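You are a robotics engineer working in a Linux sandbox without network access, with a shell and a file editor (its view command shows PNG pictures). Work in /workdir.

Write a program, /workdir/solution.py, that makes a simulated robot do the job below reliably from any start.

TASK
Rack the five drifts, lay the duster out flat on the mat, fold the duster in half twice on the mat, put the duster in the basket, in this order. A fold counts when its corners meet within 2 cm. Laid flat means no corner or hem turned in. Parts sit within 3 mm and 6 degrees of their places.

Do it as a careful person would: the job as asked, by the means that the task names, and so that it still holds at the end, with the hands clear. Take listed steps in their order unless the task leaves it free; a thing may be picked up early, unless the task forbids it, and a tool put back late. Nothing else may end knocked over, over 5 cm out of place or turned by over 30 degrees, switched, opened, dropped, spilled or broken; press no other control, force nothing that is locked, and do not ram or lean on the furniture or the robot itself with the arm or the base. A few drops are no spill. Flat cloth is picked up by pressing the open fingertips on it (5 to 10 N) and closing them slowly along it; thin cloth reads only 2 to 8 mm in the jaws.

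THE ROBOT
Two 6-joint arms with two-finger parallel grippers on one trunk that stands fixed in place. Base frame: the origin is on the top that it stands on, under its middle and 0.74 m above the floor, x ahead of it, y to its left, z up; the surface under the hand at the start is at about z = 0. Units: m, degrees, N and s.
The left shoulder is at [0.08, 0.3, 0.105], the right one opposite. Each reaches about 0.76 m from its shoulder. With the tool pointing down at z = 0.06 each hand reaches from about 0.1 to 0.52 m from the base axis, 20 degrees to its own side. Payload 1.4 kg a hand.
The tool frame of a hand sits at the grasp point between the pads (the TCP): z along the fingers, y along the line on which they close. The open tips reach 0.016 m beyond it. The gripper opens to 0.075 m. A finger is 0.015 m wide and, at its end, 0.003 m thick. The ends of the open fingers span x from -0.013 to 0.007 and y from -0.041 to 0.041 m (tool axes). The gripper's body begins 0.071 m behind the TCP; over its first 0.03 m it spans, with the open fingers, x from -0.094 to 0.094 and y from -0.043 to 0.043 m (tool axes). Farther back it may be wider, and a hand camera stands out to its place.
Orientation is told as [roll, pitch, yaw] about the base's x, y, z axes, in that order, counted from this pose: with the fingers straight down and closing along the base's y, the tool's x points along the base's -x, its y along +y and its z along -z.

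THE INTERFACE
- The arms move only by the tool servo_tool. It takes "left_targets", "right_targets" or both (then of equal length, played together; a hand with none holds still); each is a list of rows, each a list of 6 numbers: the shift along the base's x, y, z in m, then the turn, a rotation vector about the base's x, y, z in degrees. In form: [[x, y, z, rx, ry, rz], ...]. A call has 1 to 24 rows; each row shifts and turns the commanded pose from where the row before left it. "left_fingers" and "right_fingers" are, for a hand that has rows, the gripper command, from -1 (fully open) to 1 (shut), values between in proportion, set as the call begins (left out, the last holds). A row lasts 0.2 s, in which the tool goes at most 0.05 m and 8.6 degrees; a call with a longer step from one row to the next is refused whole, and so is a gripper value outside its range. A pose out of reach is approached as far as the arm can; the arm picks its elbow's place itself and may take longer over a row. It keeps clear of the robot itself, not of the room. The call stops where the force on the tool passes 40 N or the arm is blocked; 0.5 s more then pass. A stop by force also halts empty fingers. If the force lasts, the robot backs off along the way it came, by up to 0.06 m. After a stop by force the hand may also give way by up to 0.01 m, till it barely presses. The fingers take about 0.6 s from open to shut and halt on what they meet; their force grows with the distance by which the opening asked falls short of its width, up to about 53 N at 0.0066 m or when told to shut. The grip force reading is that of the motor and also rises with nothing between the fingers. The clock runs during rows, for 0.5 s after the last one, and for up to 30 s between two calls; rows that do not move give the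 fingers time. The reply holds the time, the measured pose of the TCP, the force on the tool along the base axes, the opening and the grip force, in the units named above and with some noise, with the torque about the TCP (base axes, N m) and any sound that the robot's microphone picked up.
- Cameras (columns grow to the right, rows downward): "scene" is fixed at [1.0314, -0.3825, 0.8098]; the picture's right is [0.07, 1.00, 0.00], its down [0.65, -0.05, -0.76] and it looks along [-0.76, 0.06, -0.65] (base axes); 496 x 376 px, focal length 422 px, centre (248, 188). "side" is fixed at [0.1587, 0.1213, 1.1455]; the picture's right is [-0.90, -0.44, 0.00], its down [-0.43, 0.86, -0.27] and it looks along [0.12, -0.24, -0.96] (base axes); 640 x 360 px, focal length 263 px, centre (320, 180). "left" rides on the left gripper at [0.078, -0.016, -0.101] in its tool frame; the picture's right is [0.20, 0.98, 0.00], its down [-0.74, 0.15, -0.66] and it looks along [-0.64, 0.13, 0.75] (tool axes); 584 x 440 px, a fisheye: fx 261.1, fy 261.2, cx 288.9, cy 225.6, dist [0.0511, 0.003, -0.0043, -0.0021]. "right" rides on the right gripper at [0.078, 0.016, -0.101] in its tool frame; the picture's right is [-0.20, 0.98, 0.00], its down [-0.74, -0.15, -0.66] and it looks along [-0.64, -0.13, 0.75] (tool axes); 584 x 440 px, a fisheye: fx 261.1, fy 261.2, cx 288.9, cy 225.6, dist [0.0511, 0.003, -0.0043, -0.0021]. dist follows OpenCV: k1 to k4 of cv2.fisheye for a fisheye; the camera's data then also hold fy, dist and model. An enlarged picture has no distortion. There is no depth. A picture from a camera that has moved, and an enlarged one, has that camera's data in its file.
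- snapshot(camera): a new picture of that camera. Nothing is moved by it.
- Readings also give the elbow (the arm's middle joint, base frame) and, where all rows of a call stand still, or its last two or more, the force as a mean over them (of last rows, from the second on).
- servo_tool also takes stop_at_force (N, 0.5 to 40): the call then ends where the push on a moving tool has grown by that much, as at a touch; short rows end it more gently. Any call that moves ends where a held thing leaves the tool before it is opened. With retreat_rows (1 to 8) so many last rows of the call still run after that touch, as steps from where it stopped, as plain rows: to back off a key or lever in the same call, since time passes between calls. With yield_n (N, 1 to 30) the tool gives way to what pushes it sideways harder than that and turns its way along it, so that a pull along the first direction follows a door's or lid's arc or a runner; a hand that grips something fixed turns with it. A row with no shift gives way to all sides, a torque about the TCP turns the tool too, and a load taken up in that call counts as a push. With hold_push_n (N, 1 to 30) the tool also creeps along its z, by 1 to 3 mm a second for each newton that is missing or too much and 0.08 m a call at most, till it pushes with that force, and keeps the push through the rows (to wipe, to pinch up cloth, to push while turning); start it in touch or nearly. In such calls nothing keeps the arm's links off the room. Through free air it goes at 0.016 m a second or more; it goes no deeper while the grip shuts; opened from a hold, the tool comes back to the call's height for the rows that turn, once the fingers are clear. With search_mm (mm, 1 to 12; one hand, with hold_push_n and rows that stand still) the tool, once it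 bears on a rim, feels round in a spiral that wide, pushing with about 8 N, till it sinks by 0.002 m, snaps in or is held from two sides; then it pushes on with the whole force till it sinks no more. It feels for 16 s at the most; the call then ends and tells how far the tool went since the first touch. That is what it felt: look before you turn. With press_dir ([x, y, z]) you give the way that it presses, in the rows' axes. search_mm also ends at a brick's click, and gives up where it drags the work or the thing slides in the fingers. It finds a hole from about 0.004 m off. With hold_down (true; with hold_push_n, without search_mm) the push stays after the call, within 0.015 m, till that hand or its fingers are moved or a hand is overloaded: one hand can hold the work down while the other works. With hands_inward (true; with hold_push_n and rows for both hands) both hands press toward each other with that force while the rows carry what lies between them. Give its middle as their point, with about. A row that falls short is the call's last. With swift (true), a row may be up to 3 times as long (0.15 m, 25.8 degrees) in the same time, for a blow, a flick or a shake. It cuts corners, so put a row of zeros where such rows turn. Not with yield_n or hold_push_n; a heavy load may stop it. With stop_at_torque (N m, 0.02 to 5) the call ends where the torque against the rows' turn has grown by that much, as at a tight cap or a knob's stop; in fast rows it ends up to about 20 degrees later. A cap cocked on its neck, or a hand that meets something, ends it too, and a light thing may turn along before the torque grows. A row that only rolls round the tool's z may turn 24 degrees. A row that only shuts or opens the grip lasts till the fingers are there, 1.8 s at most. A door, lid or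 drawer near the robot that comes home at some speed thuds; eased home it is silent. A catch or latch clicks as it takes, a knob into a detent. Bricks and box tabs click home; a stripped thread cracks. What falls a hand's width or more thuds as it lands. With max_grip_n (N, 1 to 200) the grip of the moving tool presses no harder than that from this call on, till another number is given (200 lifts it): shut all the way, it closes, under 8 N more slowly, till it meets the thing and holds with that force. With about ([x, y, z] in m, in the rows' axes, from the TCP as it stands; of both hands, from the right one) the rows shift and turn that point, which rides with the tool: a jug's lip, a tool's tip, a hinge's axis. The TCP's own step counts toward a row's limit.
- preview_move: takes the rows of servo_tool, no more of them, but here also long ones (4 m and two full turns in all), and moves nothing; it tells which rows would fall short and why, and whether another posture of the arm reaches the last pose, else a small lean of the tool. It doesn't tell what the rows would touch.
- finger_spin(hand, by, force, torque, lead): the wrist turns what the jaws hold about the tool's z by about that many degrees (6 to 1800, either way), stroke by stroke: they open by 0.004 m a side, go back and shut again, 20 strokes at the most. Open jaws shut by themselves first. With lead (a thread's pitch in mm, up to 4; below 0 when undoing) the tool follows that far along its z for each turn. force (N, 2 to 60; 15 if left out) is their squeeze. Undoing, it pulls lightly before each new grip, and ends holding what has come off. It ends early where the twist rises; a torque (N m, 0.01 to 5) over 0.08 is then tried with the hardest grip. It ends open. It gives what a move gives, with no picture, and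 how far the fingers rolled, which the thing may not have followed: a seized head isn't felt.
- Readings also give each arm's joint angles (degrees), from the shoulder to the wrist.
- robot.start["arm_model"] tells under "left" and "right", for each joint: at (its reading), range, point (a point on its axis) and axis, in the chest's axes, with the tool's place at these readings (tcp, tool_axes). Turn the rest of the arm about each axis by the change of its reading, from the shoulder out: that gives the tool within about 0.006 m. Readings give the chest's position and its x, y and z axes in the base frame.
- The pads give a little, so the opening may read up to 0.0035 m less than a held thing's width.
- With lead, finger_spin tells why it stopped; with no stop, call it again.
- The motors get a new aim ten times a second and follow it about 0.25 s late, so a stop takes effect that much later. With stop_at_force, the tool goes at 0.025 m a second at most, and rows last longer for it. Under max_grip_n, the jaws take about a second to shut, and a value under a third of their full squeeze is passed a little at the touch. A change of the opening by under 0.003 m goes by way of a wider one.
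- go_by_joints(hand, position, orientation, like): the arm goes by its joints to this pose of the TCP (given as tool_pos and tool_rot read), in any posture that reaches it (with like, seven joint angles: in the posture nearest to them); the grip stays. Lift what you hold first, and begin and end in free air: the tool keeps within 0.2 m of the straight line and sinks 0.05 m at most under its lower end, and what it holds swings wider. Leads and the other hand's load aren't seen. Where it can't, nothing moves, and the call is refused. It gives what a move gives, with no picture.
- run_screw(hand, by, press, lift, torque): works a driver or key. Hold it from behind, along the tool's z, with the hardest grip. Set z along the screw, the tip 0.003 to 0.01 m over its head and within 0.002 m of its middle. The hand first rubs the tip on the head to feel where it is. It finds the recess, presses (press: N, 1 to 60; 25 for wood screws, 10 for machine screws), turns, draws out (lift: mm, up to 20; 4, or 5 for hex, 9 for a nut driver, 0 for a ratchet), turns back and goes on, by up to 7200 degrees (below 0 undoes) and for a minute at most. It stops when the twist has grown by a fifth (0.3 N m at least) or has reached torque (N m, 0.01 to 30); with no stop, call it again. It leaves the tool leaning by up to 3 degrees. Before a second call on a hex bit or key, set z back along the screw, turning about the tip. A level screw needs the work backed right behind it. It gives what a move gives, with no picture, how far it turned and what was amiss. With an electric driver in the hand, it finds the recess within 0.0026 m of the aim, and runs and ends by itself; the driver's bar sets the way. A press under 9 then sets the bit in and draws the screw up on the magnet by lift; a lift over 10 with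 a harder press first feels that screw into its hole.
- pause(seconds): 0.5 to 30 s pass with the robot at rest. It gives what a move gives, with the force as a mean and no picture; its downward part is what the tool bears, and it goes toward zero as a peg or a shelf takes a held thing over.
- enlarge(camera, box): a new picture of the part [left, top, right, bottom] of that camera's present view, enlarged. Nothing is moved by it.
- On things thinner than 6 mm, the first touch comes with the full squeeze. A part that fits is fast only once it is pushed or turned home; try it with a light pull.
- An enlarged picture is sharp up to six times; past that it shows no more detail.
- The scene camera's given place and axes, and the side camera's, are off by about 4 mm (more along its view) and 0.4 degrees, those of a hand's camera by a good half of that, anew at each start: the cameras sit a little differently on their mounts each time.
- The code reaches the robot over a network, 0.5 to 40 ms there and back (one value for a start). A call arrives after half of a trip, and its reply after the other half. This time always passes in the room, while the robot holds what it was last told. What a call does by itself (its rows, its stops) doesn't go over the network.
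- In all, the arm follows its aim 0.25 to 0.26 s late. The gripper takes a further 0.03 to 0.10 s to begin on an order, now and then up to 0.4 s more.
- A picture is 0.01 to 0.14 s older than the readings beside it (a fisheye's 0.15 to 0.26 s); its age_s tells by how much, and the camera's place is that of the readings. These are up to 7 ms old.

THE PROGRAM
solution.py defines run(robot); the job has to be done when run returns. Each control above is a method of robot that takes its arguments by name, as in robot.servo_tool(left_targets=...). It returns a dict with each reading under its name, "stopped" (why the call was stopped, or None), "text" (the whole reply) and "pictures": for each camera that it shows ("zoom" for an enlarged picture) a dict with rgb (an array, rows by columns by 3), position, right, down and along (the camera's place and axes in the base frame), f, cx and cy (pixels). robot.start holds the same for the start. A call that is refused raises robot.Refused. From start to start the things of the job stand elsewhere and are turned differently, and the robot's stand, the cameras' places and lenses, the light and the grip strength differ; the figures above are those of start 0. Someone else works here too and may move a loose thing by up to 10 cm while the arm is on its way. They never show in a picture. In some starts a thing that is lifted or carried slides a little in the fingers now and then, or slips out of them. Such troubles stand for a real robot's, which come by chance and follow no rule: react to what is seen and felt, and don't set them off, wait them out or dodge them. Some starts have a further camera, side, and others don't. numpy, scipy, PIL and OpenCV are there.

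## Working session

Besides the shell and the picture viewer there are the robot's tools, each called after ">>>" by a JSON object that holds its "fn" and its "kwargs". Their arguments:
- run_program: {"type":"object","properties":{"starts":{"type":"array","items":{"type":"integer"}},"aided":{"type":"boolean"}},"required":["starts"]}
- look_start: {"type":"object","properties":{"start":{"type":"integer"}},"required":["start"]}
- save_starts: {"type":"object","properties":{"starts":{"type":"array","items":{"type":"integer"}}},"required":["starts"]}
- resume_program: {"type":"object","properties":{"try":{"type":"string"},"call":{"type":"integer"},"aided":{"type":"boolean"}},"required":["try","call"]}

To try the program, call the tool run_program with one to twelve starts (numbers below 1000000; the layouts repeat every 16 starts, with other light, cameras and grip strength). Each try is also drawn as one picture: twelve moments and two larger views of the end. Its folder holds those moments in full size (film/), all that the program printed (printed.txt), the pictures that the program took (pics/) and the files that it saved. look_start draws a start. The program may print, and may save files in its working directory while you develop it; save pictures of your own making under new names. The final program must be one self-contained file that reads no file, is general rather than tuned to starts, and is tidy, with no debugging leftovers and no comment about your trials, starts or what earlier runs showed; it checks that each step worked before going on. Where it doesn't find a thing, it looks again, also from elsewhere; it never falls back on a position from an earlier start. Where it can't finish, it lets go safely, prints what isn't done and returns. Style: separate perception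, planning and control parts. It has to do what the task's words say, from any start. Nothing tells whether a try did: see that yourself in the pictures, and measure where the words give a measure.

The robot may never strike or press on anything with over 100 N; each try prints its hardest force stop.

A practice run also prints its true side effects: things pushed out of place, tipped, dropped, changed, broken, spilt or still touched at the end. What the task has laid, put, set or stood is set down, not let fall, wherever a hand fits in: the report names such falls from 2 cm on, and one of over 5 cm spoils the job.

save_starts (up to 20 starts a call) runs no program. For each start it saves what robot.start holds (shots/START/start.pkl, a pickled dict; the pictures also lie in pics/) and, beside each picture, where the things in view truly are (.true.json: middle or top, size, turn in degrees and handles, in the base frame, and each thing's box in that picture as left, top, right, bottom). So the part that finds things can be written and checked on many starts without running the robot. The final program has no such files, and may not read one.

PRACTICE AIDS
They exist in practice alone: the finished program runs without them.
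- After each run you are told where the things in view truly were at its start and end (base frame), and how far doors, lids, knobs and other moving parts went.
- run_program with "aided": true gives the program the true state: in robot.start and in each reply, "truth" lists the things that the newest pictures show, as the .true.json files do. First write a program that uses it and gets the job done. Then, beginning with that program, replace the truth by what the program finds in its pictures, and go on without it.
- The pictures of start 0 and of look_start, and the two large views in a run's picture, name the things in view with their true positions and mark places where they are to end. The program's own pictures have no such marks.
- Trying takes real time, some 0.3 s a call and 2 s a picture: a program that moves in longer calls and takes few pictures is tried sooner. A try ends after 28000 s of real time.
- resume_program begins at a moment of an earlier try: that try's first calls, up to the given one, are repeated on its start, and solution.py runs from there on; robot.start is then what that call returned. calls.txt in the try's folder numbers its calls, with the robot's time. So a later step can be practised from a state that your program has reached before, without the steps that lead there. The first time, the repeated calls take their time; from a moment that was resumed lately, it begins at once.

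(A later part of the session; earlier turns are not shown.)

```bash
cd /workdir; cat dev.py; cat mk; cat var; ls exp; cat rs
```

```text
"""offline helpers"""
import glob,pickle,sys,json,time
for _f in sorted(glob.glob('/workdir/src/*.py')): exec(compile(open(_f).read(),_f,'exec'))
np.set_printoptions(suppress=True,linewidth=200,precision=4)
def shots(run):
    out=[]
    with open(f'/workdir/runs/{run}/shots.pkl','rb') as f:
        while True:
            try: tag,cam,pic,st=pickle.load(f)
            except EOFError: break
            pic['rgb']=cv2.imdecode(pic['rgb'],1); out.append((tag,cam,pic,st))
    return out
def pose_of(st,h): return Pose(np.array(st[h+'_tool_pos']),Rotation.from_euler('xyz',st[h+'_tool_rot'],degrees=True).as_matrix()@FINGERS_DOWN)
def view_of(pic,st):
    v=View(pic)
    for h in HANDS: v.hide(arm_parts(h,pose_of(st,h),st[h+"_grip_width"],False))
    return v
def tile(ims,cols,out='/workdir/my/m.png',w=None,labels=None):
    ims=[np.ascontiguousarray(np.clip(i,0,255).astype(np.uint8)) for i in ims]
    ims=[np.dstack([i]*3) if i.ndim==2 else i for i in ims]
    if w: ims=[cv2.resize(i,(w,i.shape[0]*w//i.shape[1]),interpolation=cv2.INTER_AREA) for i in ims]
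    if labels:
        for i,l in zip(ims,labels): cv2.putText(i,str(l),(2,11),0,0.4,(0,0,0),2); cv2.putText(i,str(l),(2,11),0,0.4,(255,255,255),1)
    H=max(i.shape[0] for i in ims);W=max(i.shape[1] for i in ims)
    ims=[np.pad(i,((0,H-i.shape[0]),(0,W-i.shape[1]),(0,0))) for i in ims]
    while len(ims)%cols: ims.append(ims[0]*0)
    cv2.imwrite(out,np.vstack([np.hstack(ims[i:i+cols]) for i in range(0,len(ims),cols)])[:,:,::-1])
def true(st,name): return next(t for t in st['truth'] if t['name'].startswith(name))
def kept(run):
    out=[]
    with open(f'/workdir/runs/{run}/views.pkl','rb') as f:
        while True:
            try: tag,n,vs,truth,extra=pickle.load(f)
            except EOFError: break
            out.append((tag,n,vs,truth,extra))
    return out
def unpack(d):
    v=View.__new__(View); v.__dict__.update(d); v.rgb=cv2.imdecode(d['rgb'],1).astype(np.float32); v.clear=cv2.imdecode(d['clear'],0); return v
def top(v,chart,z=0.004):
    rgb,sh=v.look_up(at_height(chart.places(),z)); return rgb*(0.45+0.55*sh[...,None])
def states(run,which=(0,),w=230,tag_='state',cell=0.0015):
    ims=[];lab=[]
    for tag,n,vs,truth,ex in kept(run):
        if tag!=tag_: continue
        c=ex['mat']['centre']; ch=Chart(c-[0.17,0.27],c+[0.28,0.3],cell)
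        for k in which:
            im=np.ascontiguousarray(top(unpack(vs[k]),ch))
            for i,p in enumerate(truth.get('duster',{}).get('own_corners',[])): cv2.putText(im,str(i),tuple((ch.pixel(p)+[-6,6]).astype(int).tolist()),0,0.6,(0,160,255),2)
            ims.append(im); lab.append(f'{run[9:]} #{n} {truth.get("duster",{}).get("lies_open","")}')
    return ims,lab
def pic(path):
    d=json.load(open(path[:-4]+'.json')); d['rgb']=cv2.imread(path)[:,:,::-1]; return View(d)
NAMES=['red','purple','blue','green','orange']
def rack_of(ex): return Rack(Frame(**ex['rack']))
def true_drifts(tr,rack):
    r0=np.array(tr['mat']['top'][:2])+[-0.005,-0.335]
    return [(Drift(i,at_height(rack.frame.to_base(np.array(tr[n+' bearing drift']['centre'][:2])-r0),tr[n+' bearing drift']['centre'][2]),UP),tr[n+' bearing drift']['tilt']) for i,n in enumerate(NAMES)]
def raws(run,k=0,tag_='state'):
    R=[(unpack(vs[k]).rgb,f'{run[9:]} #{n} {tr.get("duster",{}).get("lies_open","")}') for tag,n,vs,tr,ex in kept(run) if tag==tag_ and len(vs)>k]
    return [r[0] for r in R],[r[1] for r in R]
def state(run,n0):
    for tag,n,vs,tr,ex in kept(run):
        if n==n0 and tag=='state':
            mat=Mat(Frame(**ex['mat'])); views=[unpack(v) for v in vs]
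            return find_duster(views,mat,rack_of(ex)),mat,views,tr
def replay(move,mat,verbose=True):
    now={h:lookout(h,mat) for h in HANDS}; now.update({h:g.pose.moved(0.03*UP) for h,g in move.grips.items()})
    for stations in move.stretches:
        paths={h:straight(h,now[h],*(s[h] for s in stations),count=2+6//len(stations)) for h in stations[0]}
        paths=steered(paths,now)
        for i in range(len(paths[RIGHT])):
            now={**now,**{h:p[i] for h,p in paths.items()}}
            if verbose: print(' '.join(f'{h[0]} {now[h].at(TIP).round(2)} {joint_angles(h,now[h]).round().astype(int)} b{gap_to_body(h,now[h]):.3f}' for h in paths),f'gap {gap_between_arms(now):.3f}')
        if verbose: print()
def story(run):
    """top views of the states, labelled with the move that led to each"""
    import re
    ev=[(int(m[1]),(m[3] or 's')[0]+('!' if m[4]=='False' else '')) for m in re.finditer(r'#(\d+)\] (MOVED (\w+) (\w+)|STROKED)',open(f'/workdir/runs/{run}/log.txt').read())]
    ims,lab=states(run); out=[]
    for l in lab:
        n=int(l.split('#')[1].split()[0]); b=[k for m,k in ev if m<n]; out.append(l+' '+(b[-1].upper() if b else ''))
    return ims,out
def film(run,cols=4,w=420,k=0):
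    R=[(unpack(vs[min(k,len(vs)-1)]).rgb,f'{run[9:]} #{n} {tag}') for tag,n,vs,tr,ex in kept(run)]
    tile([r[0] for r in R],cols,w=w,labels=[r[1] for r in R])
def cached():
    for run,n,chart,bits,shape,ex,tr,b in pickle.load(open('/tmp/states.pkl','rb')):
        mask=np.unpackbits(bits)[:shape[0]*shape[1]].reshape(shape).astype(bool)
        yield run,n,Outline(chart,mask,[],CLOTH_LEVEL),Mat(Frame(**ex['mat'])),tr,Basket(Frame(np.array(b['centre'][:2]),b['yaw']))
def worst(move,mat):
    now={h:lookout(h,mat) for h in HANDS}; now.update({h:g.pose.moved(0.03*UP) for h,g in move.grips.items()}); out=[]
    for stations in move.stretches:
        paths=steered({h:straight(h,now[h],*(s[h] for s in stations),count=2+6//len(stations)) for h in stations[0]},now)
        c=timed({h:joint_angles(h,Pose.stacked([now[h]]+p)) for h,p in paths.items()},0.14); P={h:tool_pose(h,a) for h,a in c.items()}
        out.append((min(gap_to_body(h,p).min() for h,p in P.items()),min(joint_room(h,p).min() for h,p in P.items()),gap_between_arms({**now,**P}).min()))
        now={**now,**{h:p[-1] for h,p in paths.items()}}
    return np.array(out)
def stories(run,starts,low=0.0,per=12,cols=6,w=260,skip=0):
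    I=[];L=[]
    for s in starts:
        ims,lab=story(f'{run}_start{s}')
        sel=[(i,l[:-1]+'b' if l[-1]=='S' else l) for k,(i,l) in enumerate(zip(ims,lab)) if (float(l.split()[2])>low or l[-1] in 'DE') and not (k+1<len(lab) and lab[k+1].split()[-1]==l.split()[-1] and l.split()[-1] in 'EH' and float(lab[k+1].split()[2])>0.5)][skip:skip+per]
        pad=-len(sel)%cols
        I+=[i for i,l in sel]+[sel[0][0]*0]*pad; L+=[l for i,l in sel]+['']*pad
    tile(I,cols,w=w,labels=L)
def moves(run):
    """(kind, n of state before, n of last state before the next pinch move, open before, open after)"""
    import re
    txt=open(f'/workdir/runs/{run}/log.txt').read()
    mv=[(int(m[1]),m[2]) for m in re.finditer(r'#(\d+)\] MOVED (\w+)',txt)]
    st=[(n,tr.get('duster',{}).get('lies_open')) for tag,n,vs,tr,ex in kept(run) if tag=='state']
    out=[]
    for (n,k),(n2,_) in zip(mv,mv[1:]+[(1e9,'')]):
        b=[s for s in st if s[0]<=n][-1]; a=[s for s in st if n<s[0]<=n2]
        if a: out.append((k,b,a))
    return out
def tops(run,ns,cell=0.0016):
    out={}
    for tag,n,vs,truth,ex in kept(run):
        if tag=='state' and n in ns:
            c=flat_place(Mat(Frame(**ex['mat']))); ch=Chart(c-[0.19,0.24],c+[0.21,0.24],cell); im=np.ascontiguousarray(top(unpack(vs[0]),ch))
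            for i,p in enumerate(truth.get('duster',{}).get('own_corners',[])): cv2.putText(im,str(i),tuple((ch.pixel(np.minimum(p[:2],0.47))+[-6,6]).astype(int).tolist()),0,0.6,(0,160,255),2)
            out[n]=(im,f'{run[9:]} #{n} {truth.get("duster",{}).get("lies_open","")}')
    return [out[n] for n in ns]
def runs(k): return sorted(r.split('/')[-1] for r in glob.glob(f'/workdir/runs/{k}_*'))
def triples(batch,kind,test,cols=9,w=215,limit=15,skip=0):
    """before / just after / last state of the moves of a kind"""
    T=[tops(run,[b[0],a[0][0],a[-1][0]]) for run in runs(batch) for k,b,a in moves(run) if k==kind and test(b,a)]
    print(len(T)); T=sum(T[skip:skip+limit],[]); tile([t[0] for t in T],cols,w=w,labels=[t[1] for t in T])
def packs(pattern,r=0.125,cell=0.0008):
    for run in runs(pattern):
        for tag,n,vs,tr,ex in kept(run):
            if tag in('over_right','over_left'):
                yield run,tag,n,[unpack(v) for v in vs],tr,ex
def pack_image(views,tr,ex,r=0.125,cell=0.0008):
    c=np.array(tr['duster']['own_corners']); ch=Chart.around(np.array(tr['duster']['centre'][:2]),r,cell); im=np.ascontiguousarray(top(views[0],ch,0.008))
    for k,i in ex['ids'].items():
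        p=tuple(ch.pixel(c[i]).astype(int).tolist()); cv2.circle(im,p,2,(0,0,255),-1); cv2.putText(im,k,p,0,0.45,(0,60,255),1)
    return im
#!/bin/bash
# ./mk eN  -> dev build ; ./mk -> final build
cd /workdir
if [ -z "$1" ]; then cat src/*.py > solution.py; else cat src/*.py exp/devlib.py $(for a in "$@"; do echo exp/$a.py; done) > solution.py; fi
python3 lint.py
#!/bin/bash
# ./var file "k=v,..."  : sets VAR in exp/file and builds
cd /workdir; sed -i "s/^VAR=dict(.*/VAR=dict($2)/" exp/$1.py; ./mk r0 g0 k0 w0 $3 $1
a0.py
a1.py
a2.py
a3.py
a4.py
a5.py
b0.py
b1.py
b2.py
b3.py
b4.py
b5.py
c1.py
c2.py
d1.py
devlib.py
e1.py
e10.py
e11.py
e12.py
e2.py
e3.py
e4.py
e5.py
e6.py
e7.py
e8.py
e9.py
f1.py
f2.py
g0.py
g1.py
gg.py
h0.py
h1.py
h2.py
h3.py
h4.py
h5.py
h6.py
k0.py
k1.py
lib0.py
m0.py
m1.py
m2.py
n1.py
n2.py
n3.py
n4.py
n7.py
p1.py
p2.py
q1.py
q2.py
r0.py
r1.py
s1.py
s2.py
s3.py
s4.py
s5.py
t1.py
t2.py
t3.py
t4.py
u1.py
u2.py
v0.py
v1.py
w0.py
w1.py
w2.py
w3.py
w4.py
w5.py
x1.py
x2.py
x3.py
x4.py
z1.py
z2.py
z3.py
z4.py
#!/bin/bash
# ./rs NNN : compact story of a batch
cd /workdir
for r in runs/$1_start${2:-*}; do echo "== $r"; grep -E "REL|SAY (The|Not|A d|Done)|Trace|Error|STOPPED|MOVED|STROKED" $r/log.txt | sed -E 's/^\[([0-9]+)s #([0-9]+)\] +/#\2 /; s/REL //; s/ AC-BD \S+//; s/MOVED (\w+).*/\1/; s/STROKED.*/back/; s/STOPPED:.*/STOP/; s/SAY (The duster: )?//; s/ A \[[^]]*\]//; s/ D-A \[[^]]*\]//' | cut -c1-150 | awk '{ if (NF<=2) printf "%s ", $2; else printf "\n%s\n", $0 }' | grep -v '^$'; done
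```

```bash
cd /workdir; cat exp/k0.py; for r in runs/158_start* runs/155_start*; do echo "== $r"; grep -E "REL" $r/log.txt | sed -E 's/^\[([0-9]+)s #([0-9]+)\] +/#\2 /; s/REL //; s/ AC-BD \S+//; s/ A \[[^]]*\]//' | cut -c1-150; done | head -190
```

```text
def ex(s): return dict(mat=s.mat.frame.__dict__,rack=s.rack.frame.__dict__)
def spread():
    t=SPY.truth.get('duster')
    if not t: return ''
    c=np.array(t['own_corners']); return ' '.join(f'{i}{j}:{1000*length(c[i]-c[j]):.0f}' for i,j in itertools.combinations(range(4),2) if length(c[i]-c[j])<0.1)+f' open {t["lies_open"]}'
PHASE=['state']
def before(cls,name):
    old=getattr(cls,name)
    def deco(f):
        def g(s,*a,**k):
            f(s,*a,**k); return old(s,*a,**k)
        setattr(cls,name,g)
    return deco
for _n in ('flatten','fold','fold_again','stow'):
    @before(Dusting,_n)
    def _(s,*a,_n=_n): PHASE[0]='state' if _n=='flatten' else _n; log('PHASE',_n,spread())
@after(Dusting,'stow')
def _(s,r,*a): log('PHASE done',spread())
@after(Dusting,'glance')
def _(s,r,*a):
    cloth_truth('STATE'); keep(PHASE[0],s.views,**ex(s))
    if r: log('  area',round(r.area,2),mm(r.sides()),spread(),*([[(mm(t.point),round(float(t.cover),2)) for t in r.tips]] if PHASE[0]=='state' else []))
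KIND=[None]
def noted(f):
    def g(*a):
        move=f(*a)
        if move: KIND[0]=move.kind; log('MOVED',move.kind,True,{h:(mm(g.spot),round(g.yaw),round(float(np.degrees(np.arccos(min(1,-g.pose.axes[2,2]))))),round(float(g.opening),3),round(g.cost)) for h,g in move.grips.items()})
        return move
    return g
laying=noted(laying); drawing_out=noted(drawing_out)
@after(Dusting,'stroke')
def _(s,r,starts,ends,*a): log('STROKED',{h:(mm(starts[h]),mm(ends[h]-starts[h]),mm(s.rig.pose(h).at(TIP)[:2]-ends[h])) for h in ends})
@after(Dusting,'shut_on_cloth')
def _(s,r,hands,*a): log('  shut',{h:(s.rig.opening(h),SPY.last[h+'_grasp_force']) for h in hands})
@before(Dusting,'shut_on_cloth')
def _(s,hands,*a):
    log('  down',{h:(mm(s.rig.pose(h).at(TIP)),tilt(s.rig,h)) for h in hands})
_lo=line_offset
def line_offset(v,p,w):
    r=_lo(v,p,w); log('  SAY line',mm(p.at(TIP)),'x offset',mm(r*p.axes[0,1])); keep('tip',[v],pose=(p.position,p.axes)); return r
@after(Rig,'move')
def _(s,r,*a,**k):
    if STROKING[0] and k.get('free') is False: log('  drag',r,{h:(mm(s.pose(h).at(TIP)),SPY.last[h+'_wrist_force'],s.arms[h].angles.round().tolist(),s.arms[h].lead.round().tolist()) for h in a[0]})
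STROKING=[0]
before(Dusting,'stroke')(lambda *a:STROKING.insert(0,1)); after(Dusting,'stroke')(lambda *a:STROKING.insert(0,0))
_ls=layer_shift
def layer_shift(o):
    r=_ls(o); rel(f'half {1000*r:.0f}'); return r
def layers(ref=None):
    t=SPY.truth.get('duster')
    if not t: return ''
    c=np.array(t['own_corners']); c=c[c[:,2].argsort()]; ref=c[:,:2].mean(axis=0) if ref is None else ref
    return f'{(1000*(c-at_height(ref,0.0))).round().astype(int).tolist()} max {round(1000*max(length(a-b) for a in c for b in c))} xy {round(1000*max(length((a-b)[:2]) for a in c for b in c))}'
_ov=overshoot
def overshoot(o,corner):
    r=_ov(o,corner); relc(f'laid {(1000*r).round()}',corner.yaw); return r
def relc(tag,yaw):
    if not IDS or 'duster' not in SPY.truth: return log('REL',tag)
    c=np.array(SPY.truth['duster']['own_corners']); K={k:c[i] for k,i in IDS.items()}; f=lambda v:str((1000*np.append(Frame(np.zeros(2),yaw).to_local(v[:2]),v[2])).round().astype(int).tolist()).replace(' ','')
    log('REL',tag,'B',f(K['B']-K['A']),'C',f(K['C']-K['A']),'D',f(K['D']-K['A']),'D-C',f(K['D']-K['C']),'max',round(1000*max(length(a-b) for a in c for b in c)))
@after(Dusting,'inspect')
def _(s,r,hand,frame):
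    keep('over_'+hand,s.views[::-1],yaw=frame.yaw,ids=dict(IDS),**ex(s)); relc(f"{'mat' if hand==RIGHT else 'basket'} gap {1000*r.gap:.0f} sb {1000*r.setback:.0f}",r.frame.yaw)
@after(Dusting,'scoop')
def _(s,r,pack): s.rig.look('scene'); relc(f'scooped {s.rig.opening(RIGHT)}',pack.frame.yaw)
IDS={}
def rel(tag=''):
    if 'duster' not in SPY.truth: return
    c=np.array(SPY.truth['duster']['own_corners'])
    if tag=='flat': IDS.update({k:int(np.argmax(c[:,:2]@d)) for k,d in zip('ABCD',([-1,1],[1,1],[1,-1],[-1,-1]))})
    if not IDS: return
    A,B,C,D=(1000*c[IDS[k]] for k in 'ABCD'); f=lambda v:str(np.array(v).round().astype(int).tolist()).replace(' ','')
    log('REL',tag,''.join(str(IDS[k]) for k in 'ABCD'),'A',f(A),'B-A',f(B-A),'D-C',f(D-C),'D-A',f(D-A),'z',f([A[2],B[2],C[2],D[2]]),'AC-BD',round(length(A-C)-length(B-D)),'max',round(1000*max(length(a-b) for a in c for b in c)))
before(Dusting,'fold')(lambda *a:rel('flat'))
== runs/158_start179
#516 flat 0123 B-A [304,-31,-4] D-C [-305,39,15] D-A [-28,-303,16] z [5,1,6,21] max 440
#537 half -6 0123 B-A [4,-8,0] D-C [1,5,-9] D-A [1,-316,0] z [4,4,13,4] max 321
#556 half -3 0123 B-A [-3,-2,2] D-C [0,-1,-9] D-A [1,-316,0] z [4,6,13,4] max 316
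#577 half 0 0123 B-A [-12,4,0] D-C [1,-6,-8] D-A [1,-314,0] z [4,4,12,4] max 318
#588 laid [-8. 13.] B [-11,7,0] C [2,18,0] D [8,-8,20] D-C [6,-26,20] max 33
#599 laid [-0. 10.] B [-12,8,0] C [8,13,0] D [14,-12,19] D-C [6,-25,19] max 38
#612 mat gap 23 B [-13,7,0] C [7,14,0] D [15,-12,19] D-C [8,-25,19] max 38
#629 mat gap 22 B [-13,6,0] C [12,12,0] D [17,-12,21] D-C [5,-24,21] max 40
== runs/158_start180
#269 flat 2103 B-A [317,9,-3] D-C [-318,-2,0] D-A [1,-310,-3] z [7,4,4,4] max 449
#539 flat 0123 B-A [305,1,0] D-C [-315,-5,-1] D-A [2,-312,-6] z [14,14,9,8] max 441
#605 half -5 0123 B-A [-3,-12,12] D-C [2,2,-11] D-A [2,-316,0] z [4,16,15,4] max 318
#624 half 0 0123 B-A [-10,-4,11] D-C [1,-6,-9] D-A [2,-316,0] z [4,15,13,4] max 316
#634 laid [ 2. -5.] B [-14,-1,10] C [-1,8,6] D [18,-20,7] D-C [19,-28,1] max 37
#647 mat gap 37 B [-8,3,5] C [0,9,3] D [21,-17,6] D-C [22,-26,3] max 36
#662 mat gap 24 B [-7,3,4] C [3,10,5] D [18,-9,9] D-C [15,-20,4] max 29
#679 mat gap 24 B [-6,6,2] C [2,14,3] D [14,-2,11] D-C [12,-16,8] max 24
#696 mat gap 19 B [-7,6,3] C [0,19,0] D [9,8,12] D-C [8,-11,12] max 19
#712 scooped 0.0038 B [2,5,2] C [7,17,0] D [11,1,12] D-C [4,-16,12] max 20
#724 basket gap 17 B [-11,8,4] C [-9,22,2] D [-2,5,11] D-C [6,-16,9] max 23
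== runs/158_start181
#321 flat 0123 B-A [316,10,-1] D-C [-318,-7,0] D-A [4,-315,1] z [4,3,5,5] max 451
#352 half -3 0123 B-A [1,-2,1] D-C [1,0,-5] D-A [-2,-317,0] z [4,5,9,4] max 317
#374 half 2 0123 B-A [-13,10,-2] D-C [-1,-12,-5] D-A [-1,-316,-2] z [6,4,9,4] max 326
#385 laid [-3.  2.] B [-13,11,1] C [-4,13,0] D [13,-6,0] D-C [17,-19,0] max 31
#399 mat gap 27 B [-14,10,1] C [-4,12,0] D [15,-5,0] D-C [20,-16,0] max 33
#416 mat gap 23 B [-13,11,0] C [-5,18,-1] D [12,2,-1] D-C [17,-15,0] max 27
#432 mat gap 23 B [-14,11,1] C [-7,22,0] D [8,8,0] D-C [14,-14,0] max 23
== runs/158_start182
#363 flat 0123 B-A [315,-1,-3] D-C [-316,6,2] D-A [-6,-312,-4] z [7,4,1,3] max 447
#390 half -3 0123 B-A [1,0,3] D-C [-1,-2,-1] D-A [0,-317,0] z [4,7,5,4] max 317
#411 half -3 0123 B-A [-3,4,3] D-C [-2,-5,-1] D-A [0,-317,0] z [4,7,5,4] max 321
#432 half 4 0123 B-A [-17,12,0] D-C [-6,-18,0] D-A [-1,-317,1] z [4,4,5,5] max 329
#443 laid [-11.  10.] B [-16,13,0] C [-3,12,0] D [8,-2,2] D-C [11,-14,2] max 28
#454 laid [11.  2.] B [-17,13,0] C [-1,8,3] D [13,-7,1] D-C [14,-15,-2] max 36
#467 mat gap 24 B [-18,11,1] C [-2,8,2] D [15,-6,2] D-C [16,-14,0] max 37
#484 mat gap 15 B [-17,13,0] C [-3,11,1] D [8,6,1] D-C [11,-5,0] max 26
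#517 mat gap 13 B [-12,12,0] C [3,9,1] D [12,2,1] D-C [8,-8,0] max 26
#533 scooped 0.0047 B [-14,10,2] C [2,6,2] D [9,-4,2] D-C [8,-11,0] max 27
#552 basket gap 21 B [-19,4,1] C [1,4,1] D [14,-14,4] D-C [13,-18,3] max 38
#570 basket gap 19 B [-18,8,0] C [1,7,6] D [10,-9,8] D-C [9,-16,2] max 34
#588 basket gap 18 B [-18,7,0] C [1,6,4] D [9,-8,7] D-C [9,-14,3] max 32
== runs/158_start183
#386 flat 2103 B-A [316,13,-3] D-C [-314,-9,3] D-A [12,-312,-3] z [7,4,1,4] max 445
#422 half 1 2103 B-A [3,-1,2] D-C [0,1,-2] D-A [0,-316,-3] z [9,11,8,6] max 317
#433 laid [3. 3.] B [3,-1,2] C [-22,-5,-1] D [0,-2,3] D-C [22,3,4] max 26
#447 mat gap 2 B [3,1,1] C [-27,-14,3] D [17,-3,9] D-C [44,10,6] max 45
#462 scooped 0.0042 B [3,-1,1] C [-27,-14,2] D [17,-5,7] D-C [44,9,5] max 45
#475 basket gap 2 B [-2,3,2] C [-25,-4,2] D [33,-6,1] D-C [57,-3,-1] max 57
== runs/158_start184
#332 flat 2103 B-A [312,13,-5] D-C [-316,-12,-4] D-A [11,-314,-5] z [9,4,8,4] max 445
#362 half 0 2103 B-A [2,-8,1] D-C [-1,2,-2] D-A [-8,-317,6] z [4,5,12,10] max 319
#373 laid [1. 1.] B [2,-6,1] C [-2,8,2] D [7,-12,1] D-C [9,-20,-1] max 22
#389 mat gap 22 B [3,-6,1] C [-2,8,1] D [9,-11,1] D-C [11,-19,0] max 22
#405 mat gap 24 B [-1,4,0] C [-5,18,0] D [4,1,1] D-C [9,-17,1] max 19
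#422 mat gap 12 B [-2,5,0] C [-5,18,0] D [0,8,3] D-C [5,-10,3] max 19
#439 scooped 0.0048 B [-2,5,0] C [0,18,0] D [5,5,5] D-C [5,-13,5] max 18
#451 basket gap 20 B [-4,3,1] C [-5,17,0] D [4,1,2] D-C [9,-17,2] max 19
#466 basket gap 20 B [-2,4,0] C [-3,18,0] D [5,0,2] D-C [8,-18,2] max 20
#483 basket gap 21 B [-2,3,0] C [-4,18,0] D [4,0,2] D-C [8,-18,2] max 20
#499 basket gap 19 B [-2,4,0] C [-2,14,0] D [4,0,5] D-C [6,-14,5] max 16
== runs/158_start185
#355 flat 2301 B-A [311,-15,-3] D-C [-317,18,0] D-A [-23,-312,0] z [4,1,4,4] max 447
#376 half -9 2301 B-A [35,-15,0] D-C [3,16,0] D-A [26,-315,0] z [4,4,4,4] max 332
#394 half 0 2301 B-A [33,-7,0] D-C [1,5,-1] D-A [25,-314,0] z [4,4,5,4] max 320
#405 laid [  5. -13.] B [33,-7,0] C [31,2,2] D [44,-29,0] D-C [13,-31,-2] max 53
#415 laid [ 1. -3.] B [33,-7,0] C [27,10,0] D [40,-19,0] D-C [13,-29,0] max 44
#428 mat gap 36 B [34,-1,0] C [26,14,0] D [45,-13,0] D-C [19,-27,0] max 47
#445 mat gap 23 B [34,-3,0] C [25,16,0] D [38,-2,0] D-C [13,-18,0] max 38
#462 mat gap 20 B [34,-4,0] C [23,22,0] D [34,5,0] D-C [11,-17,0] max 35
#479 mat gap 20 B [34,-4,0] C [23,24,0] D [34,8,0] D-C [10,-16,0] max 35
== runs/158_start186
#394 flat 0123 B-A [308,-27,12] D-C [-315,17,0] D-A [-12,-313,0] z [4,16,4,4] max 448
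#416 half -4 0123 B-A [-7,-15,9] D-C [2,1,0] D-A [-6,-317,-4] z [10,19,6,6] max 318
#435 half -1 0123 B-A [-22,-5,11] D-C [1,-10,-2] D-A [-7,-317,1] z [8,19,11,9] max 317
#455 half 0 0123 B-A [-29,-4,10] D-C [1,-11,-2] D-A [-8,-317,0] z [9,19,11,9] max 317
#465 laid [-11.   4.] B [-27,5,5] C [-5,8,11] D [3,-23,-6] D-C [7,-31,-17] max 42
#479 mat gap 43 B [-21,5,1] C [1,12,5] D [4,-23,-2] D-C [4,-35,-7] max 37
#495 mat gap 34 B [-21,7,1] C [2,19,0] D [7,-2,0] D-C [5,-22,0] max 30
#512 mat gap 32 B [-22,7,-1] C [2,22,-2] D [5,3,-2] D-C [2,-19,0] max 28
#529 mat gap 36 B [-22,9,-3] C [2,24,-3] D [5,6,-3] D-C [2,-18,0] max 28
== runs/158_start187
#389 flat 0123 B-A [317,6,-7] D-C [-318,-4,5] D-A [5,-314,-2] z [8,1,1,6] max 448
#419 half -6 0123 B-A [1,-5,2] D-C [1,5,-1] D-A [4,-317,0] z [4,6,5,4] max 322
#436 half -2 0123 B-A [-6,2,1] D-C [-1,-1,-2] D-A [4,-315,0] z [4,5,6,4] max 317
#457 half -2 0123 B-A [-10,4,0] D-C [-1,-3,-2] D-A [5,-315,0] z [4,4,6,4] max 319
#478 half 1 0123 B-A [-18,10,-2] D-C [1,-10,-2] D-A [5,-315,-2] z [6,4,6,4] max 326
#488 laid [ 1. 12.] B [-18,10,0] C [-1,20,2] D [15,-12,2] D-C [16,-32,0] max 40
#502 mat gap 35 B [-17,11,0] C [0,20,2] D [14,-12,2] D-C [14,-32,0] max 39
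#518 mat gap 22 B [-17,12,0] C [2,21,2] D [10,1,4] D-C [8,-20,2] max 29
#533 mat gap 21 B [-18,13,0] C [3,22,1] D [11,3,4] D-C [8,-19,3] max 31
#549 mat gap 19 B [-17,13,0] C [4,21,1] D [12,4,6] D-C [7,-17,5] max 30
== runs/158_start188
#528 flat 0123 B-A [316,-8,-4] D-C [-314,13,0] D-A [-7,-310,-7] z [8,4,1,1] max 446
#558 half -9 0123 B-A [-10,-11,2] D-C [0,11,0] D-A [8,-309,0] z [4,6,4,4] max 320
#576 half -5 0123 B-A [-9,-3,4] D-C [-2,11,0] D-A [7,-305,0] z [4,8,4,4] max 316
#594 half -5 0123 B-A [-16,4,3] D-C [-3,6,0] D-A [8,-303,0] z [4,7,4,4] max 314
#613 half -6 0123 B-A [-26,10,2] D-C [-3,-2,0] D-A [7,-302,0] z [4,6,4,4] max 314
#625 laid [ 12. -25.] B [-27,14,3] C [-13,16,17] D [12,-35,0] D-C [25,-51,-17] max 62
#635 laid [-0. 11.] B [-29,14,2] C [-29,43,3] D [0,-4,2] D-C [29,-47,-1] max 55
#648 mat gap inf B [-28,13,2] C [-30,41,5] D [1,-5,2] D-C [31,-46,-3] max 56
== runs/158_start190
#272 flat 0123 B-A [316,6,-4] D-C [-316,-5,0] D-A [7,-314,-7] z [8,4,1,1] max 447
#295 half -2 0123 B-A [1,-2,2] D-C [0,2,-2] D-A [0,-316,6] z [4,6,12,10] max 318
#314 half -2 0123 B-A [-4,3,2] D-C [-2,-2,0] D-A [0,-315,6] z [4,6,10,10] max 318
#333 half 0 0123 B-A [-10,7,3] D-C [-4,-7,2] D-A [-1,-315,8] z [4,7,10,12] max 322
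#343 laid [-5.  1.] B [-11,8,1] C [0,-3,4] D [7,-15,0] D-C [7,-12,-4] max 29
#356 mat gap 32 B [-11,7,2] C [0,-3,3] D [10,-14,0] D-C [10,-11,-3] max 31
#373 mat gap 13 B [-11,4,3] C [-2,-3,2] D [3,-7,0] D-C [5,-4,-2] max 18
#389 scooped 0.0037 B [-5,6,1] C [3,-3,3] D [-4,-35,5] D-C [-8,-32,2] max 41
#406 basket gap 26 B [-19,9,0] C [-14,3,2] D [-12,-39,5] D-C [2,-43,3] max 49
#424 basket gap 24 B [-19,14,-2] C [-16,8,-1] D [-10,-31,2] D-C [6,-39,3] max 46
#444 basket gap 22 B [-17,14,-3] C [-15,9,-2] D [-16,-30,3] D-C [0,-39,5] max 45
#462 basket gap 23 B [-18,14,-1] C [-16,9,0] D [-16,-33,4] D-C [0,-42,4] max 48
== runs/158_start191
#358 flat 2103 B-A [316,0,-1] D-C [-315,5,-2] D-A [-7,-309,-3] z [4,3,3,1] max 447
#385 half 1 2103 B-A [1,-2,4] D-C [1,0,-4] D-A [2,-317,3] z [4,8,11,7] max 317
#395 laid [  7. -11.] B [1,-1,2] C [-4,5,1] D [15,-19,2] D-C [19,-24,1] max 30
#405 laid [ 2. -6.] B [-1,-1,2] C [-4,0,3] D [8,-15,4] D-C [12,-16,1] max 20
#418 mat gap 23 B [1,-1,2] C [-3,0,3] D [11,-15,2] D-C [14,-15,-1] max 21
#435 mat gap 4 B [1,-2,2] C [-3,2,2] D [6,-4,2] D-C [9,-6,0] max 11
#451 scooped 0.0038 B [6,-1,0] C [4,1,1] D [16,-16,2] D-C [12,-17,1] max 23
#465 basket gap 18 B [0,2,1] C [1,2,3] D [10,-12,6] D-C [9,-14,3] max 18
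#481 basket gap 16 B [-2,4,1] C [1,3,2] D [7,-8,9] D-C [6,-11,7] max 17
== runs/155_start167
#360 flat 0321 B-A [316,-6,-3] D-C [-306,12,-11] D-A [0,-306,-3] z [7,4,15,4] max 441
#400 half 0321 B-A [4,-3,0] D-C [-2,5,-12] D-A [10,-306,10] z [4,4,26,14] max 312
#414 eased 13 0321 B-A [-8,7,0] D-C [0,-6,-10] D-A [11,-306,10] z [4,4,24,14] max 314
#426 laid [  5. -12.] B [-10,10,0] C [5,-11,0] D [14,-32,2] D-C [9,-21,2] max 48
#436 laid [-5.  9.] B [-10,10,0] C [-1,11,0] D [5,-10,7] D-C [7,-22,7] max 26
#447 laid [-3. 10.] B [-10,10,0] C [1,10,0] D [5,-10,6] D-C [5,-20,6] max 26
#462 mat m [0. 9.] s [167. 168.] B [-11,9,0] C [2,10,0] D [7,-10,5] D-C [4,-20,5] max 27
#477 scooped 0.0059 B [-15,6,1] C [1,5,0] D [4,-17,6] D-C [2,-22,6] max 30
#489 basket m [ 2. 13.] s [164. 167.] B [-18,74,0] C [4,71,0] D [5,49,5] D-C [1,-22,5] max 76
#505 basket m [ 1. 11.] s [165. 165.] B [-17,72,0] C [4,68,0] D [6,48,6] D-C [3,-20,6] max 74
== runs/155_start168
#407 flat 0123 B-A [312,14,-2] D-C [-315,-12,-4] D-A [10,-311,-2] z [6,4,8,4] max 444
#428 half 0123 B-A [-2,-2,2] D-C [-2,-2,-1] D-A [-9,-314,7] z [4,6,12,11] max 314
#443 eased 12 0123 B-A [-17,9,0] D-C [-3,-13,-2] D-A [-9,-313,8] z [4,4,14,12] max 322
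#455 laid [ 7. -6.] B [-18,10,0] C [-1,-2,6] D [13,-23,7] D-C [14,-21,1] max 46
#466 laid [-5. 10.] B [-20,11,0] C [-1,3,8] D [5,-10,12] D-C [6,-13,4] max 35
#478 laid [-2.  8.] B [-20,11,0] C [0,4,9] D [6,-11,12] D-C [6,-15,3] max 36
#491 mat m [ 0. 15.] s [171. 172.] B [-17,12,0] C [1,4,3] D [8,-10,8] D-C [7,-14,5] max 33
#507 mat m [0. 8.] s [168. 168.] B [-16,11,0] C [4,3,5] D [7,-7,8] D-C [4,-10,3] max 30
#524 scooped 0.0037 B [-14,6,0] C [12,-4,2] D [14,-15,7] D-C [2,-11,5] max 36
#536 basket m [0. 8.] s [167. 168.] B [-20,8,0] C [7,1,3] D [10,-11,8] D-C [3,-12,5] max 36
== runs/155_start169
#455 flat 2103 B-A [317,23,0] D-C [-316,-22,-5] D-A [20,-314,0] z [4,4,9,4] max 449
#478 half 2103 B-A [2,0,1] D-C [0,0,-4] D-A [-16,-316,4] z [4,5,12,8] max 317
#496 eased 8 2103 B-A [-2,4,0] D-C [0,-5,-4] D-A [-17,-316,5] z [4,4,13,9] max 320
#507 laid [16. -6.] B [-3,5,1] C [-1,-14,2] D [14,-14,6] D-C [15,0,4] max 26
#518 laid [-1.  3.] B [-3,6,0] C [-8,18,0] D [6,-4,2] D-C [14,-22,2] max 26
#531 mat m [ 0. 20.] s [164. 170.] B [-3,6,0] C [-8,18,0] D [6,-4,2] D-C [14,-22,2] max 26
#546 mat m [ 0. 14.] s [160. 168.] B [-4,7,0] C [-11,23,0] D [0,5,0] D-C [11,-18,0] max 25
#560 mat m [ 0. 10.] s [161. 166.] B [-7,9,0] C [-10,23,2] D [0,6,0] D-C [10,-17,-2] max 25
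#576 scooped 0.0042 B [-3,6,0] C [5,19,0] D [14,-2,1] D-C [9,-21,1] max 23
#588 basket m [ 0. 22.] s [167. 173.] B [-6,-3,2] C [11,7,0] D [22,-13,0] D-C [11,-21,0] max 30
#603 basket m [ 0. 12.] s [167. 171.] B [-5,-4,2] C [6,7,2] D [18,-11,1] D-C [12,-18,-1] max 24
#619 basket m [ 0. 13.] s [166. 172.] B [-6,-4,2] C [7,6,0] D [19,-12,2] D-C [12,-18,2] max 25
== runs/155_start170
#401 flat 2301 B-A [316,12,0] D-C [-317,-13,1] D-A [13,-315,0] z [4,4,3,4] max 447
#446 half 2301 B-A [0,-3,2] D-C [2,2,-1] D-A [-11,-315,-1] z [5,7,5,4] max 317
#461 eased 9 2301 B-A [-7,5,0] D-C [0,-3,-2] D-A [-10,-314,-1] z [5,5,6,4] max 319
#473 laid [-1.  0.] B [-8,6,2] C [-4,4,6] D [8,-9,1] D-C [12,-13,-5] max 22
#486 mat m [ 0. 15.] s [165. 170.] B [-8,5,2] C [-4,4,6] D [9,-8,1] D-C [13,-12,-5] max 22
#502 mat m [ 0. 10.] s [165. 167.] B [-8,6,2] C [-3,3,4] D [5,-4,1] D-C [8,-7,-3] max 16
#518 scooped 0.0038 B [-8,5,2] C [-5,2,5] D [-2,-4,5] D-C [3,-6,0] max 11
#530 basket m [5. 6.] s [163. 163.] B [-16,9,0] C [-15,8,2] D [-10,2,2] D-C [5,-6,0] max 19
== runs/155_start171
#408 flat 0321 B-A [313,18,6] D-C [-314,-17,12] D-A [19,-311,9] z [6,12,3,15] max 444
#462 half 0321 B-A [0,-2,10] D-C [1,-3,-8] D-A [8,-316,0] z [4,14,12,4] max 316
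#476 eased 13 0321 B-A [-11,7,10] D-C [1,-14,-10] D-A [8,-316,0] z [4,14,14,4] max 324
#489 laid [ 6. -5.] B [-10,10,5] C [2,1,1] D [13,-17,16] D-C [11,-18,15] max 37
#504 mat m [ 1. 19.] s [171. 177.] B [-11,9,5] C [2,0,1] D [15,-15,16] D-C [13,-15,15] max 37
#519 mat m [ 0. 13.] s [168. 174.] B [-10,8,7] C [-3,5,6] D [13,-10,19] D-C [16,-15,13] max 31
#534 mat m [0. 9.] s [166. 174.] B [-10,8,5] C [-5,7,6] D [11,-7,19] D-C [15,-14,13] max 29
#550 scooped 0.0041 B [-3,5,5] C [16,-4,0] D [25,-21,17] D-C [8,-17,17] max 40
#562 basket m [ 2. 13.] s [167. 171.] B [-10,9,5] C [13,3,0] D [16,-12,16] D-C [3,-15,16] max 35
#578 basket m [ 0. 10.] s [166. 169.] B [-8,6,5] C [11,3,0] D [14,-11,17] D-C [3,-14,17] max 30
== runs/155_start172
== runs/155_start173
#321 flat 2103 B-A [314,0,-3] D-C [-315,2,2] D-A [-1,-314,2] z [7,4,7,9] max 445
#345 half 2103 B-A [1,-4,2] D-C [1,2,-4] D-A [-6,-317,0] z [4,6,8,4] max 319
#360 eased 10 2103 B-A [-9,5,2] D-C [0,-9,-7] D-A [-6,-317,1] z [4,6,12,5] max 322
#373 laid [2. 8.] B [-9,7,1] C [-5,17,0] D [10,-2,3] D-C [15,-19,3] max 24
#387 mat m [ 0. 15.] s [175. 176.] B [-9,7,1] C [-6,17,0] D [11,-1,5] D-C [17,-17,5] max 25
#401 mat m [ 0. 12.] s [173. 174.] B [-9,6,3] C [-7,16,0] D [10,2,11] D-C [17,-14,11] max 25
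#417 mat m [ 0. 14.] s [173. 175.] B [-7,5,3] C [-1,17,0] D [18,1,9] D-C [19,-16,9] max 26
== runs/155_start174
```

```bash
cd /workdir; for r in runs/162_start*; do echo "== $r"; grep -E "REL" $r/log.txt | grep -v "REL flat" | sed -E 's/^\[([0-9]+)s #([0-9]+)\] +/#\2 /; s/REL //; s/ AC-BD \S+//; s/ A \[[^]]*\]//' | cut -c1-150; done | head -190
```

```text
== runs/162_start192
== runs/162_start193
#377 half 5 0123 B-A [2,-3,1] D-C [1,3,-5] D-A [-2,-316,0] z [4,5,9,4] max 319
#387 laid [5. 2.] B [2,-2,1] C [-2,8,5] D [11,-18,10] D-C [14,-26,5] max 29
#402 mat gap 29 sb 12 B [2,-2,1] C [-3,8,5] D [13,-16,10] D-C [15,-24,5] max 29
#418 mat gap 25 sb 6 B [-1,-2,2] C [-7,16,2] D [5,-3,9] D-C [13,-19,7] max 24
#434 mat gap 21 sb 2 B [-4,1,2] C [-10,20,0] D [1,5,16] D-C [11,-15,16] max 25
#603 half 3 2301 B-A [1,-4,0] D-C [4,2,-10] D-A [-9,-315,-5] z [9,9,14,4] max 317
#615 laid [2. 1.] B [0,-4,1] C [-9,7,3] D [6,-22,5] D-C [15,-28,2] max 32
#628 mat gap 34 sb 13 B [2,-4,0] C [-9,6,3] D [10,-22,8] D-C [19,-28,5] max 34
#643 mat gap 26 sb 6 B [1,-5,1] C [-9,9,2] D [3,-10,11] D-C [11,-18,9] max 23
#660 mat gap 10 sb 3 B [1,-4,1] C [-7,10,0] D [-6,3,11] D-C [1,-7,11] max 16
#694 mat gap 14 sb 3 B [4,-4,0] C [-3,10,2] D [2,-2,11] D-C [6,-12,9] max 16
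#709 mat gap 10 sb 1 B [4,-6,0] C [-2,7,2] D [0,1,13] D-C [2,-6,11] max 15
#742 mat gap 17 sb -2 B [10,-5,0] C [5,9,2] D [13,-3,11] D-C [8,-12,9] max 17
#757 mat gap 4 sb -3 B [10,-5,0] C [5,7,1] D [8,2,13] D-C [2,-5,12] max 15
#773 scooped 0.0035 B [12,-5,0] C [10,7,0] D [15,-2,10] D-C [5,-10,10] max 18
== runs/162_start194
#383 half 2 2103 B-A [1,-3,1] D-C [3,2,-1] D-A [-3,-317,2] z [4,5,7,6] max 319
#393 laid [2. 7.] B [2,-3,1] C [-7,12,2] D [6,-13,0] D-C [13,-25,-2] max 28
#407 mat gap 31 sb 11 B [1,-2,1] C [-8,11,2] D [10,-13,0] D-C [18,-25,-2] max 31
#424 mat gap 21 sb 6 B [0,-1,2] C [-8,15,0] D [3,-1,2] D-C [11,-16,2] max 20
#441 mat gap 22 sb 5 B [-4,6,0] C [-11,23,4] D [-1,10,10] D-C [11,-13,6] max 26
#458 mat gap 18 sb 4 B [-4,7,0] C [-10,23,1] D [-1,12,12] D-C [10,-11,11] max 26
== runs/162_start195
#461 half 3 2301 B-A [-2,-13,0] D-C [1,3,-1] D-A [-12,-315,-1] z [6,6,6,5] max 318
#473 laid [9. 8.] B [-2,-8,2] C [-1,16,3] D [15,-10,1] D-C [15,-26,-2] max 30
#484 laid [ 2. 14.] B [-3,-8,2] C [-9,21,2] D [8,-5,2] D-C [17,-25,0] max 31
#495 laid [-5. -0.] B [-3,-8,2] C [-9,6,3] D [3,-1,0] D-C [12,-6,-3] max 15
#508 mat gap 16 sb 7 B [-3,-8,2] C [-9,7,3] D [4,-1,0] D-C [13,-8,-3] max 16
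#524 scooped 0.0044 B [2,-7,1] C [-2,12,8] D [10,-7,1] D-C [12,-19,-7] max 24
#536 basket gap 30 sb -0 B [2,-8,1] C [-4,12,5] D [10,-12,2] D-C [15,-23,-3] max 28
#552 basket gap 26 sb 1 B [1,-10,1] C [-4,11,4] D [10,-9,3] D-C [14,-20,-1] max 24
#569 basket gap 27 sb -0 B [2,-9,1] C [-4,10,5] D [11,-13,4] D-C [15,-23,-1] max 27
#586 basket gap 28 sb -0 B [4,-16,-1] C [0,7,2] D [12,-14,11] D-C [12,-21,9] max 26
== runs/162_start196
#426 half 5 2103 B-A [3,-8,1] D-C [2,7,-9] D-A [0,-316,0] z [4,5,13,4] max 323
#436 laid [ 5. 19.] B [4,-7,1] C [-3,26,0] D [12,-1,8] D-C [15,-27,8] max 34
#446 laid [ 2. 19.] B [4,-7,2] C [-8,26,0] D [9,-2,8] D-C [17,-28,8] max 35
#456 laid [ 2. 20.] B [4,-7,1] C [-11,27,0] D [9,-2,8] D-C [20,-29,8] max 37
#470 mat gap 39 sb 12 B [3,-7,1] C [-12,26,0] D [9,-2,8] D-C [21,-29,8] max 36
#485 mat gap 26 sb 9 B [3,-7,1] C [-7,24,0] D [8,5,11] D-C [15,-19,11] max 32
#502 mat gap 22 sb 11 B [2,-8,1] C [-7,22,0] D [6,10,13] D-C [12,-12,13] max 31
#519 mat gap 22 sb 12 B [2,-8,2] C [-5,21,0] D [7,10,12] D-C [11,-11,12] max 30
== runs/162_start197
== runs/162_start198
#483 half 6 0123 B-A [5,-4,-1] D-C [-2,6,-2] D-A [9,-312,-4] z [9,8,7,5] max 318
#493 laid [  1. -10.] B [3,-3,1] C [-2,3,5] D [9,-22,-1] D-C [11,-25,-6] max 28
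#503 laid [-1. -1.] B [2,-2,0] C [-1,6,4] D [6,-15,2] D-C [6,-21,-2] max 22
#517 mat gap 24 sb 15 B [2,-2,1] C [-1,6,4] D [9,-16,-2] D-C [11,-22,-6] max 25
#534 mat gap 24 sb 9 B [0,-1,2] C [-7,11,2] D [4,-5,5] D-C [11,-16,3] max 20
#551 mat gap 27 sb 7 B [-1,-1,2] C [-9,17,5] D [2,0,2] D-C [11,-17,-3] max 20
#568 mat gap 23 sb 6 B [-2,1,2] C [-10,22,0] D [-1,7,3] D-C [10,-15,3] max 25
== runs/162_start199
== runs/162_start200
#328 half 12 0123 B-A [2,-10,7] D-C [16,21,2] D-A [7,-305,4] z [4,11,6,8] max 326
#425 half 4 0123 B-A [34,-3,-8] D-C [0,5,0] D-A [41,-308,-10] z [18,10,8,8] max 316
#436 laid [5. 1.] B [31,-4,-10] C [28,8,-4] D [39,-21,-8] D-C [11,-28,-4] max 45
#449 mat gap 31 sb 10 B [34,-3,-4] C [30,9,0] D [44,-17,-4] D-C [14,-25,-4] max 47
#464 mat gap 24 sb 7 B [30,0,-5] C [26,15,1] D [35,-4,-5] D-C [9,-19,-6] max 36
#481 mat gap 34 sb 5 B [31,4,-3] C [25,21,2] D [35,1,-3] D-C [10,-20,-5] max 35
#498 mat gap 32 sb 3 B [29,7,-4] C [24,25,2] D [33,5,-4] D-C [9,-20,-6] max 35
== runs/162_start201
#334 half 3 2103 B-A [1,0,4] D-C [-1,-3,-1] D-A [-5,-318,10] z [4,8,15,14] max 318
#345 laid [5. 4.] B [1,1,2] C [-2,10,1] D [10,-13,0] D-C [13,-23,-1] max 26
#360 mat gap 29 sb 15 B [1,1,2] C [-3,10,1] D [14,-13,0] D-C [17,-23,-1] max 28
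#377 mat gap 15 sb 10 B [-2,3,1] C [-5,14,0] D [6,4,11] D-C [10,-10,11] max 18
#410 mat gap 24 sb -1 B [2,3,1] C [-1,18,0] D [11,0,0] D-C [12,-18,0] max 21
#426 mat gap 21 sb 0 B [2,4,1] C [0,19,0] D [13,6,9] D-C [13,-13,9] max 21
#443 mat gap 17 sb -1 B [2,5,0] C [1,20,0] D [11,10,9] D-C [10,-11,9] max 20
#460 scooped 0.0039 B [3,7,0] C [2,23,0] D [11,3,0] D-C [9,-21,0] max 23
#472 basket gap 20 sb -2 B [-3,6,0] C [1,19,0] D [8,0,1] D-C [7,-19,1] max 20
#489 basket gap 19 sb 2 B [-2,5,0] C [2,19,0] D [6,0,3] D-C [4,-18,3] max 19
#506 basket gap 18 sb 3 B [-2,6,0] C [1,19,0] D [7,0,2] D-C [6,-19,2] max 20
#523 basket gap 21 sb 2 B [-2,5,0] C [2,18,0] D [-2,0,6] D-C [-4,-18,6] max 19
== runs/162_start202
#440 half 5 0321 B-A [-9,4,1] D-C [1,-7,-3] D-A [2,-318,7] z [4,5,14,11] max 322
#452 laid [-1. 15.] B [-9,5,2] C [-13,24,0] D [4,-11,0] D-C [17,-35,0] max 39
#462 laid [-6.  8.] B [-8,4,1] C [-7,15,0] D [4,-8,0] D-C [11,-24,0] max 26
#472 laid [2. 2.] B [-8,4,1] C [-2,10,2] D [8,-18,1] D-C [10,-28,-1] max 30
#486 mat gap 32 sb 7 B [-8,4,1] C [-2,10,2] D [10,-18,1] D-C [12,-28,-1] max 30
#501 mat gap 20 sb 3 B [-9,5,1] C [-3,14,0] D [4,-3,3] D-C [7,-17,3] max 19
#518 mat gap 2 sb 1 B [-9,6,2] C [-2,10,0] D [-1,7,15] D-C [2,-3,15] max 17
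#535 scooped 0.004 B [-8,5,1] C [2,16,0] D [-1,3,5] D-C [-3,-13,5] max 16
#547 basket gap 27 sb -9 B [-9,6,2] C [-11,23,0] D [-10,6,4] D-C [1,-17,4] max 26
#565 basket gap 25 sb -7 B [-8,5,2] C [-9,22,0] D [-7,6,4] D-C [2,-16,4] max 24
#583 basket gap 25 sb -5 B [-7,4,2] C [-9,22,0] D [-6,7,4] D-C [4,-15,4] max 24
#601 basket gap 25 sb -5 B [-6,5,2] C [-9,21,0] D [-6,8,4] D-C [3,-14,4] max 23
== runs/162_start204
```

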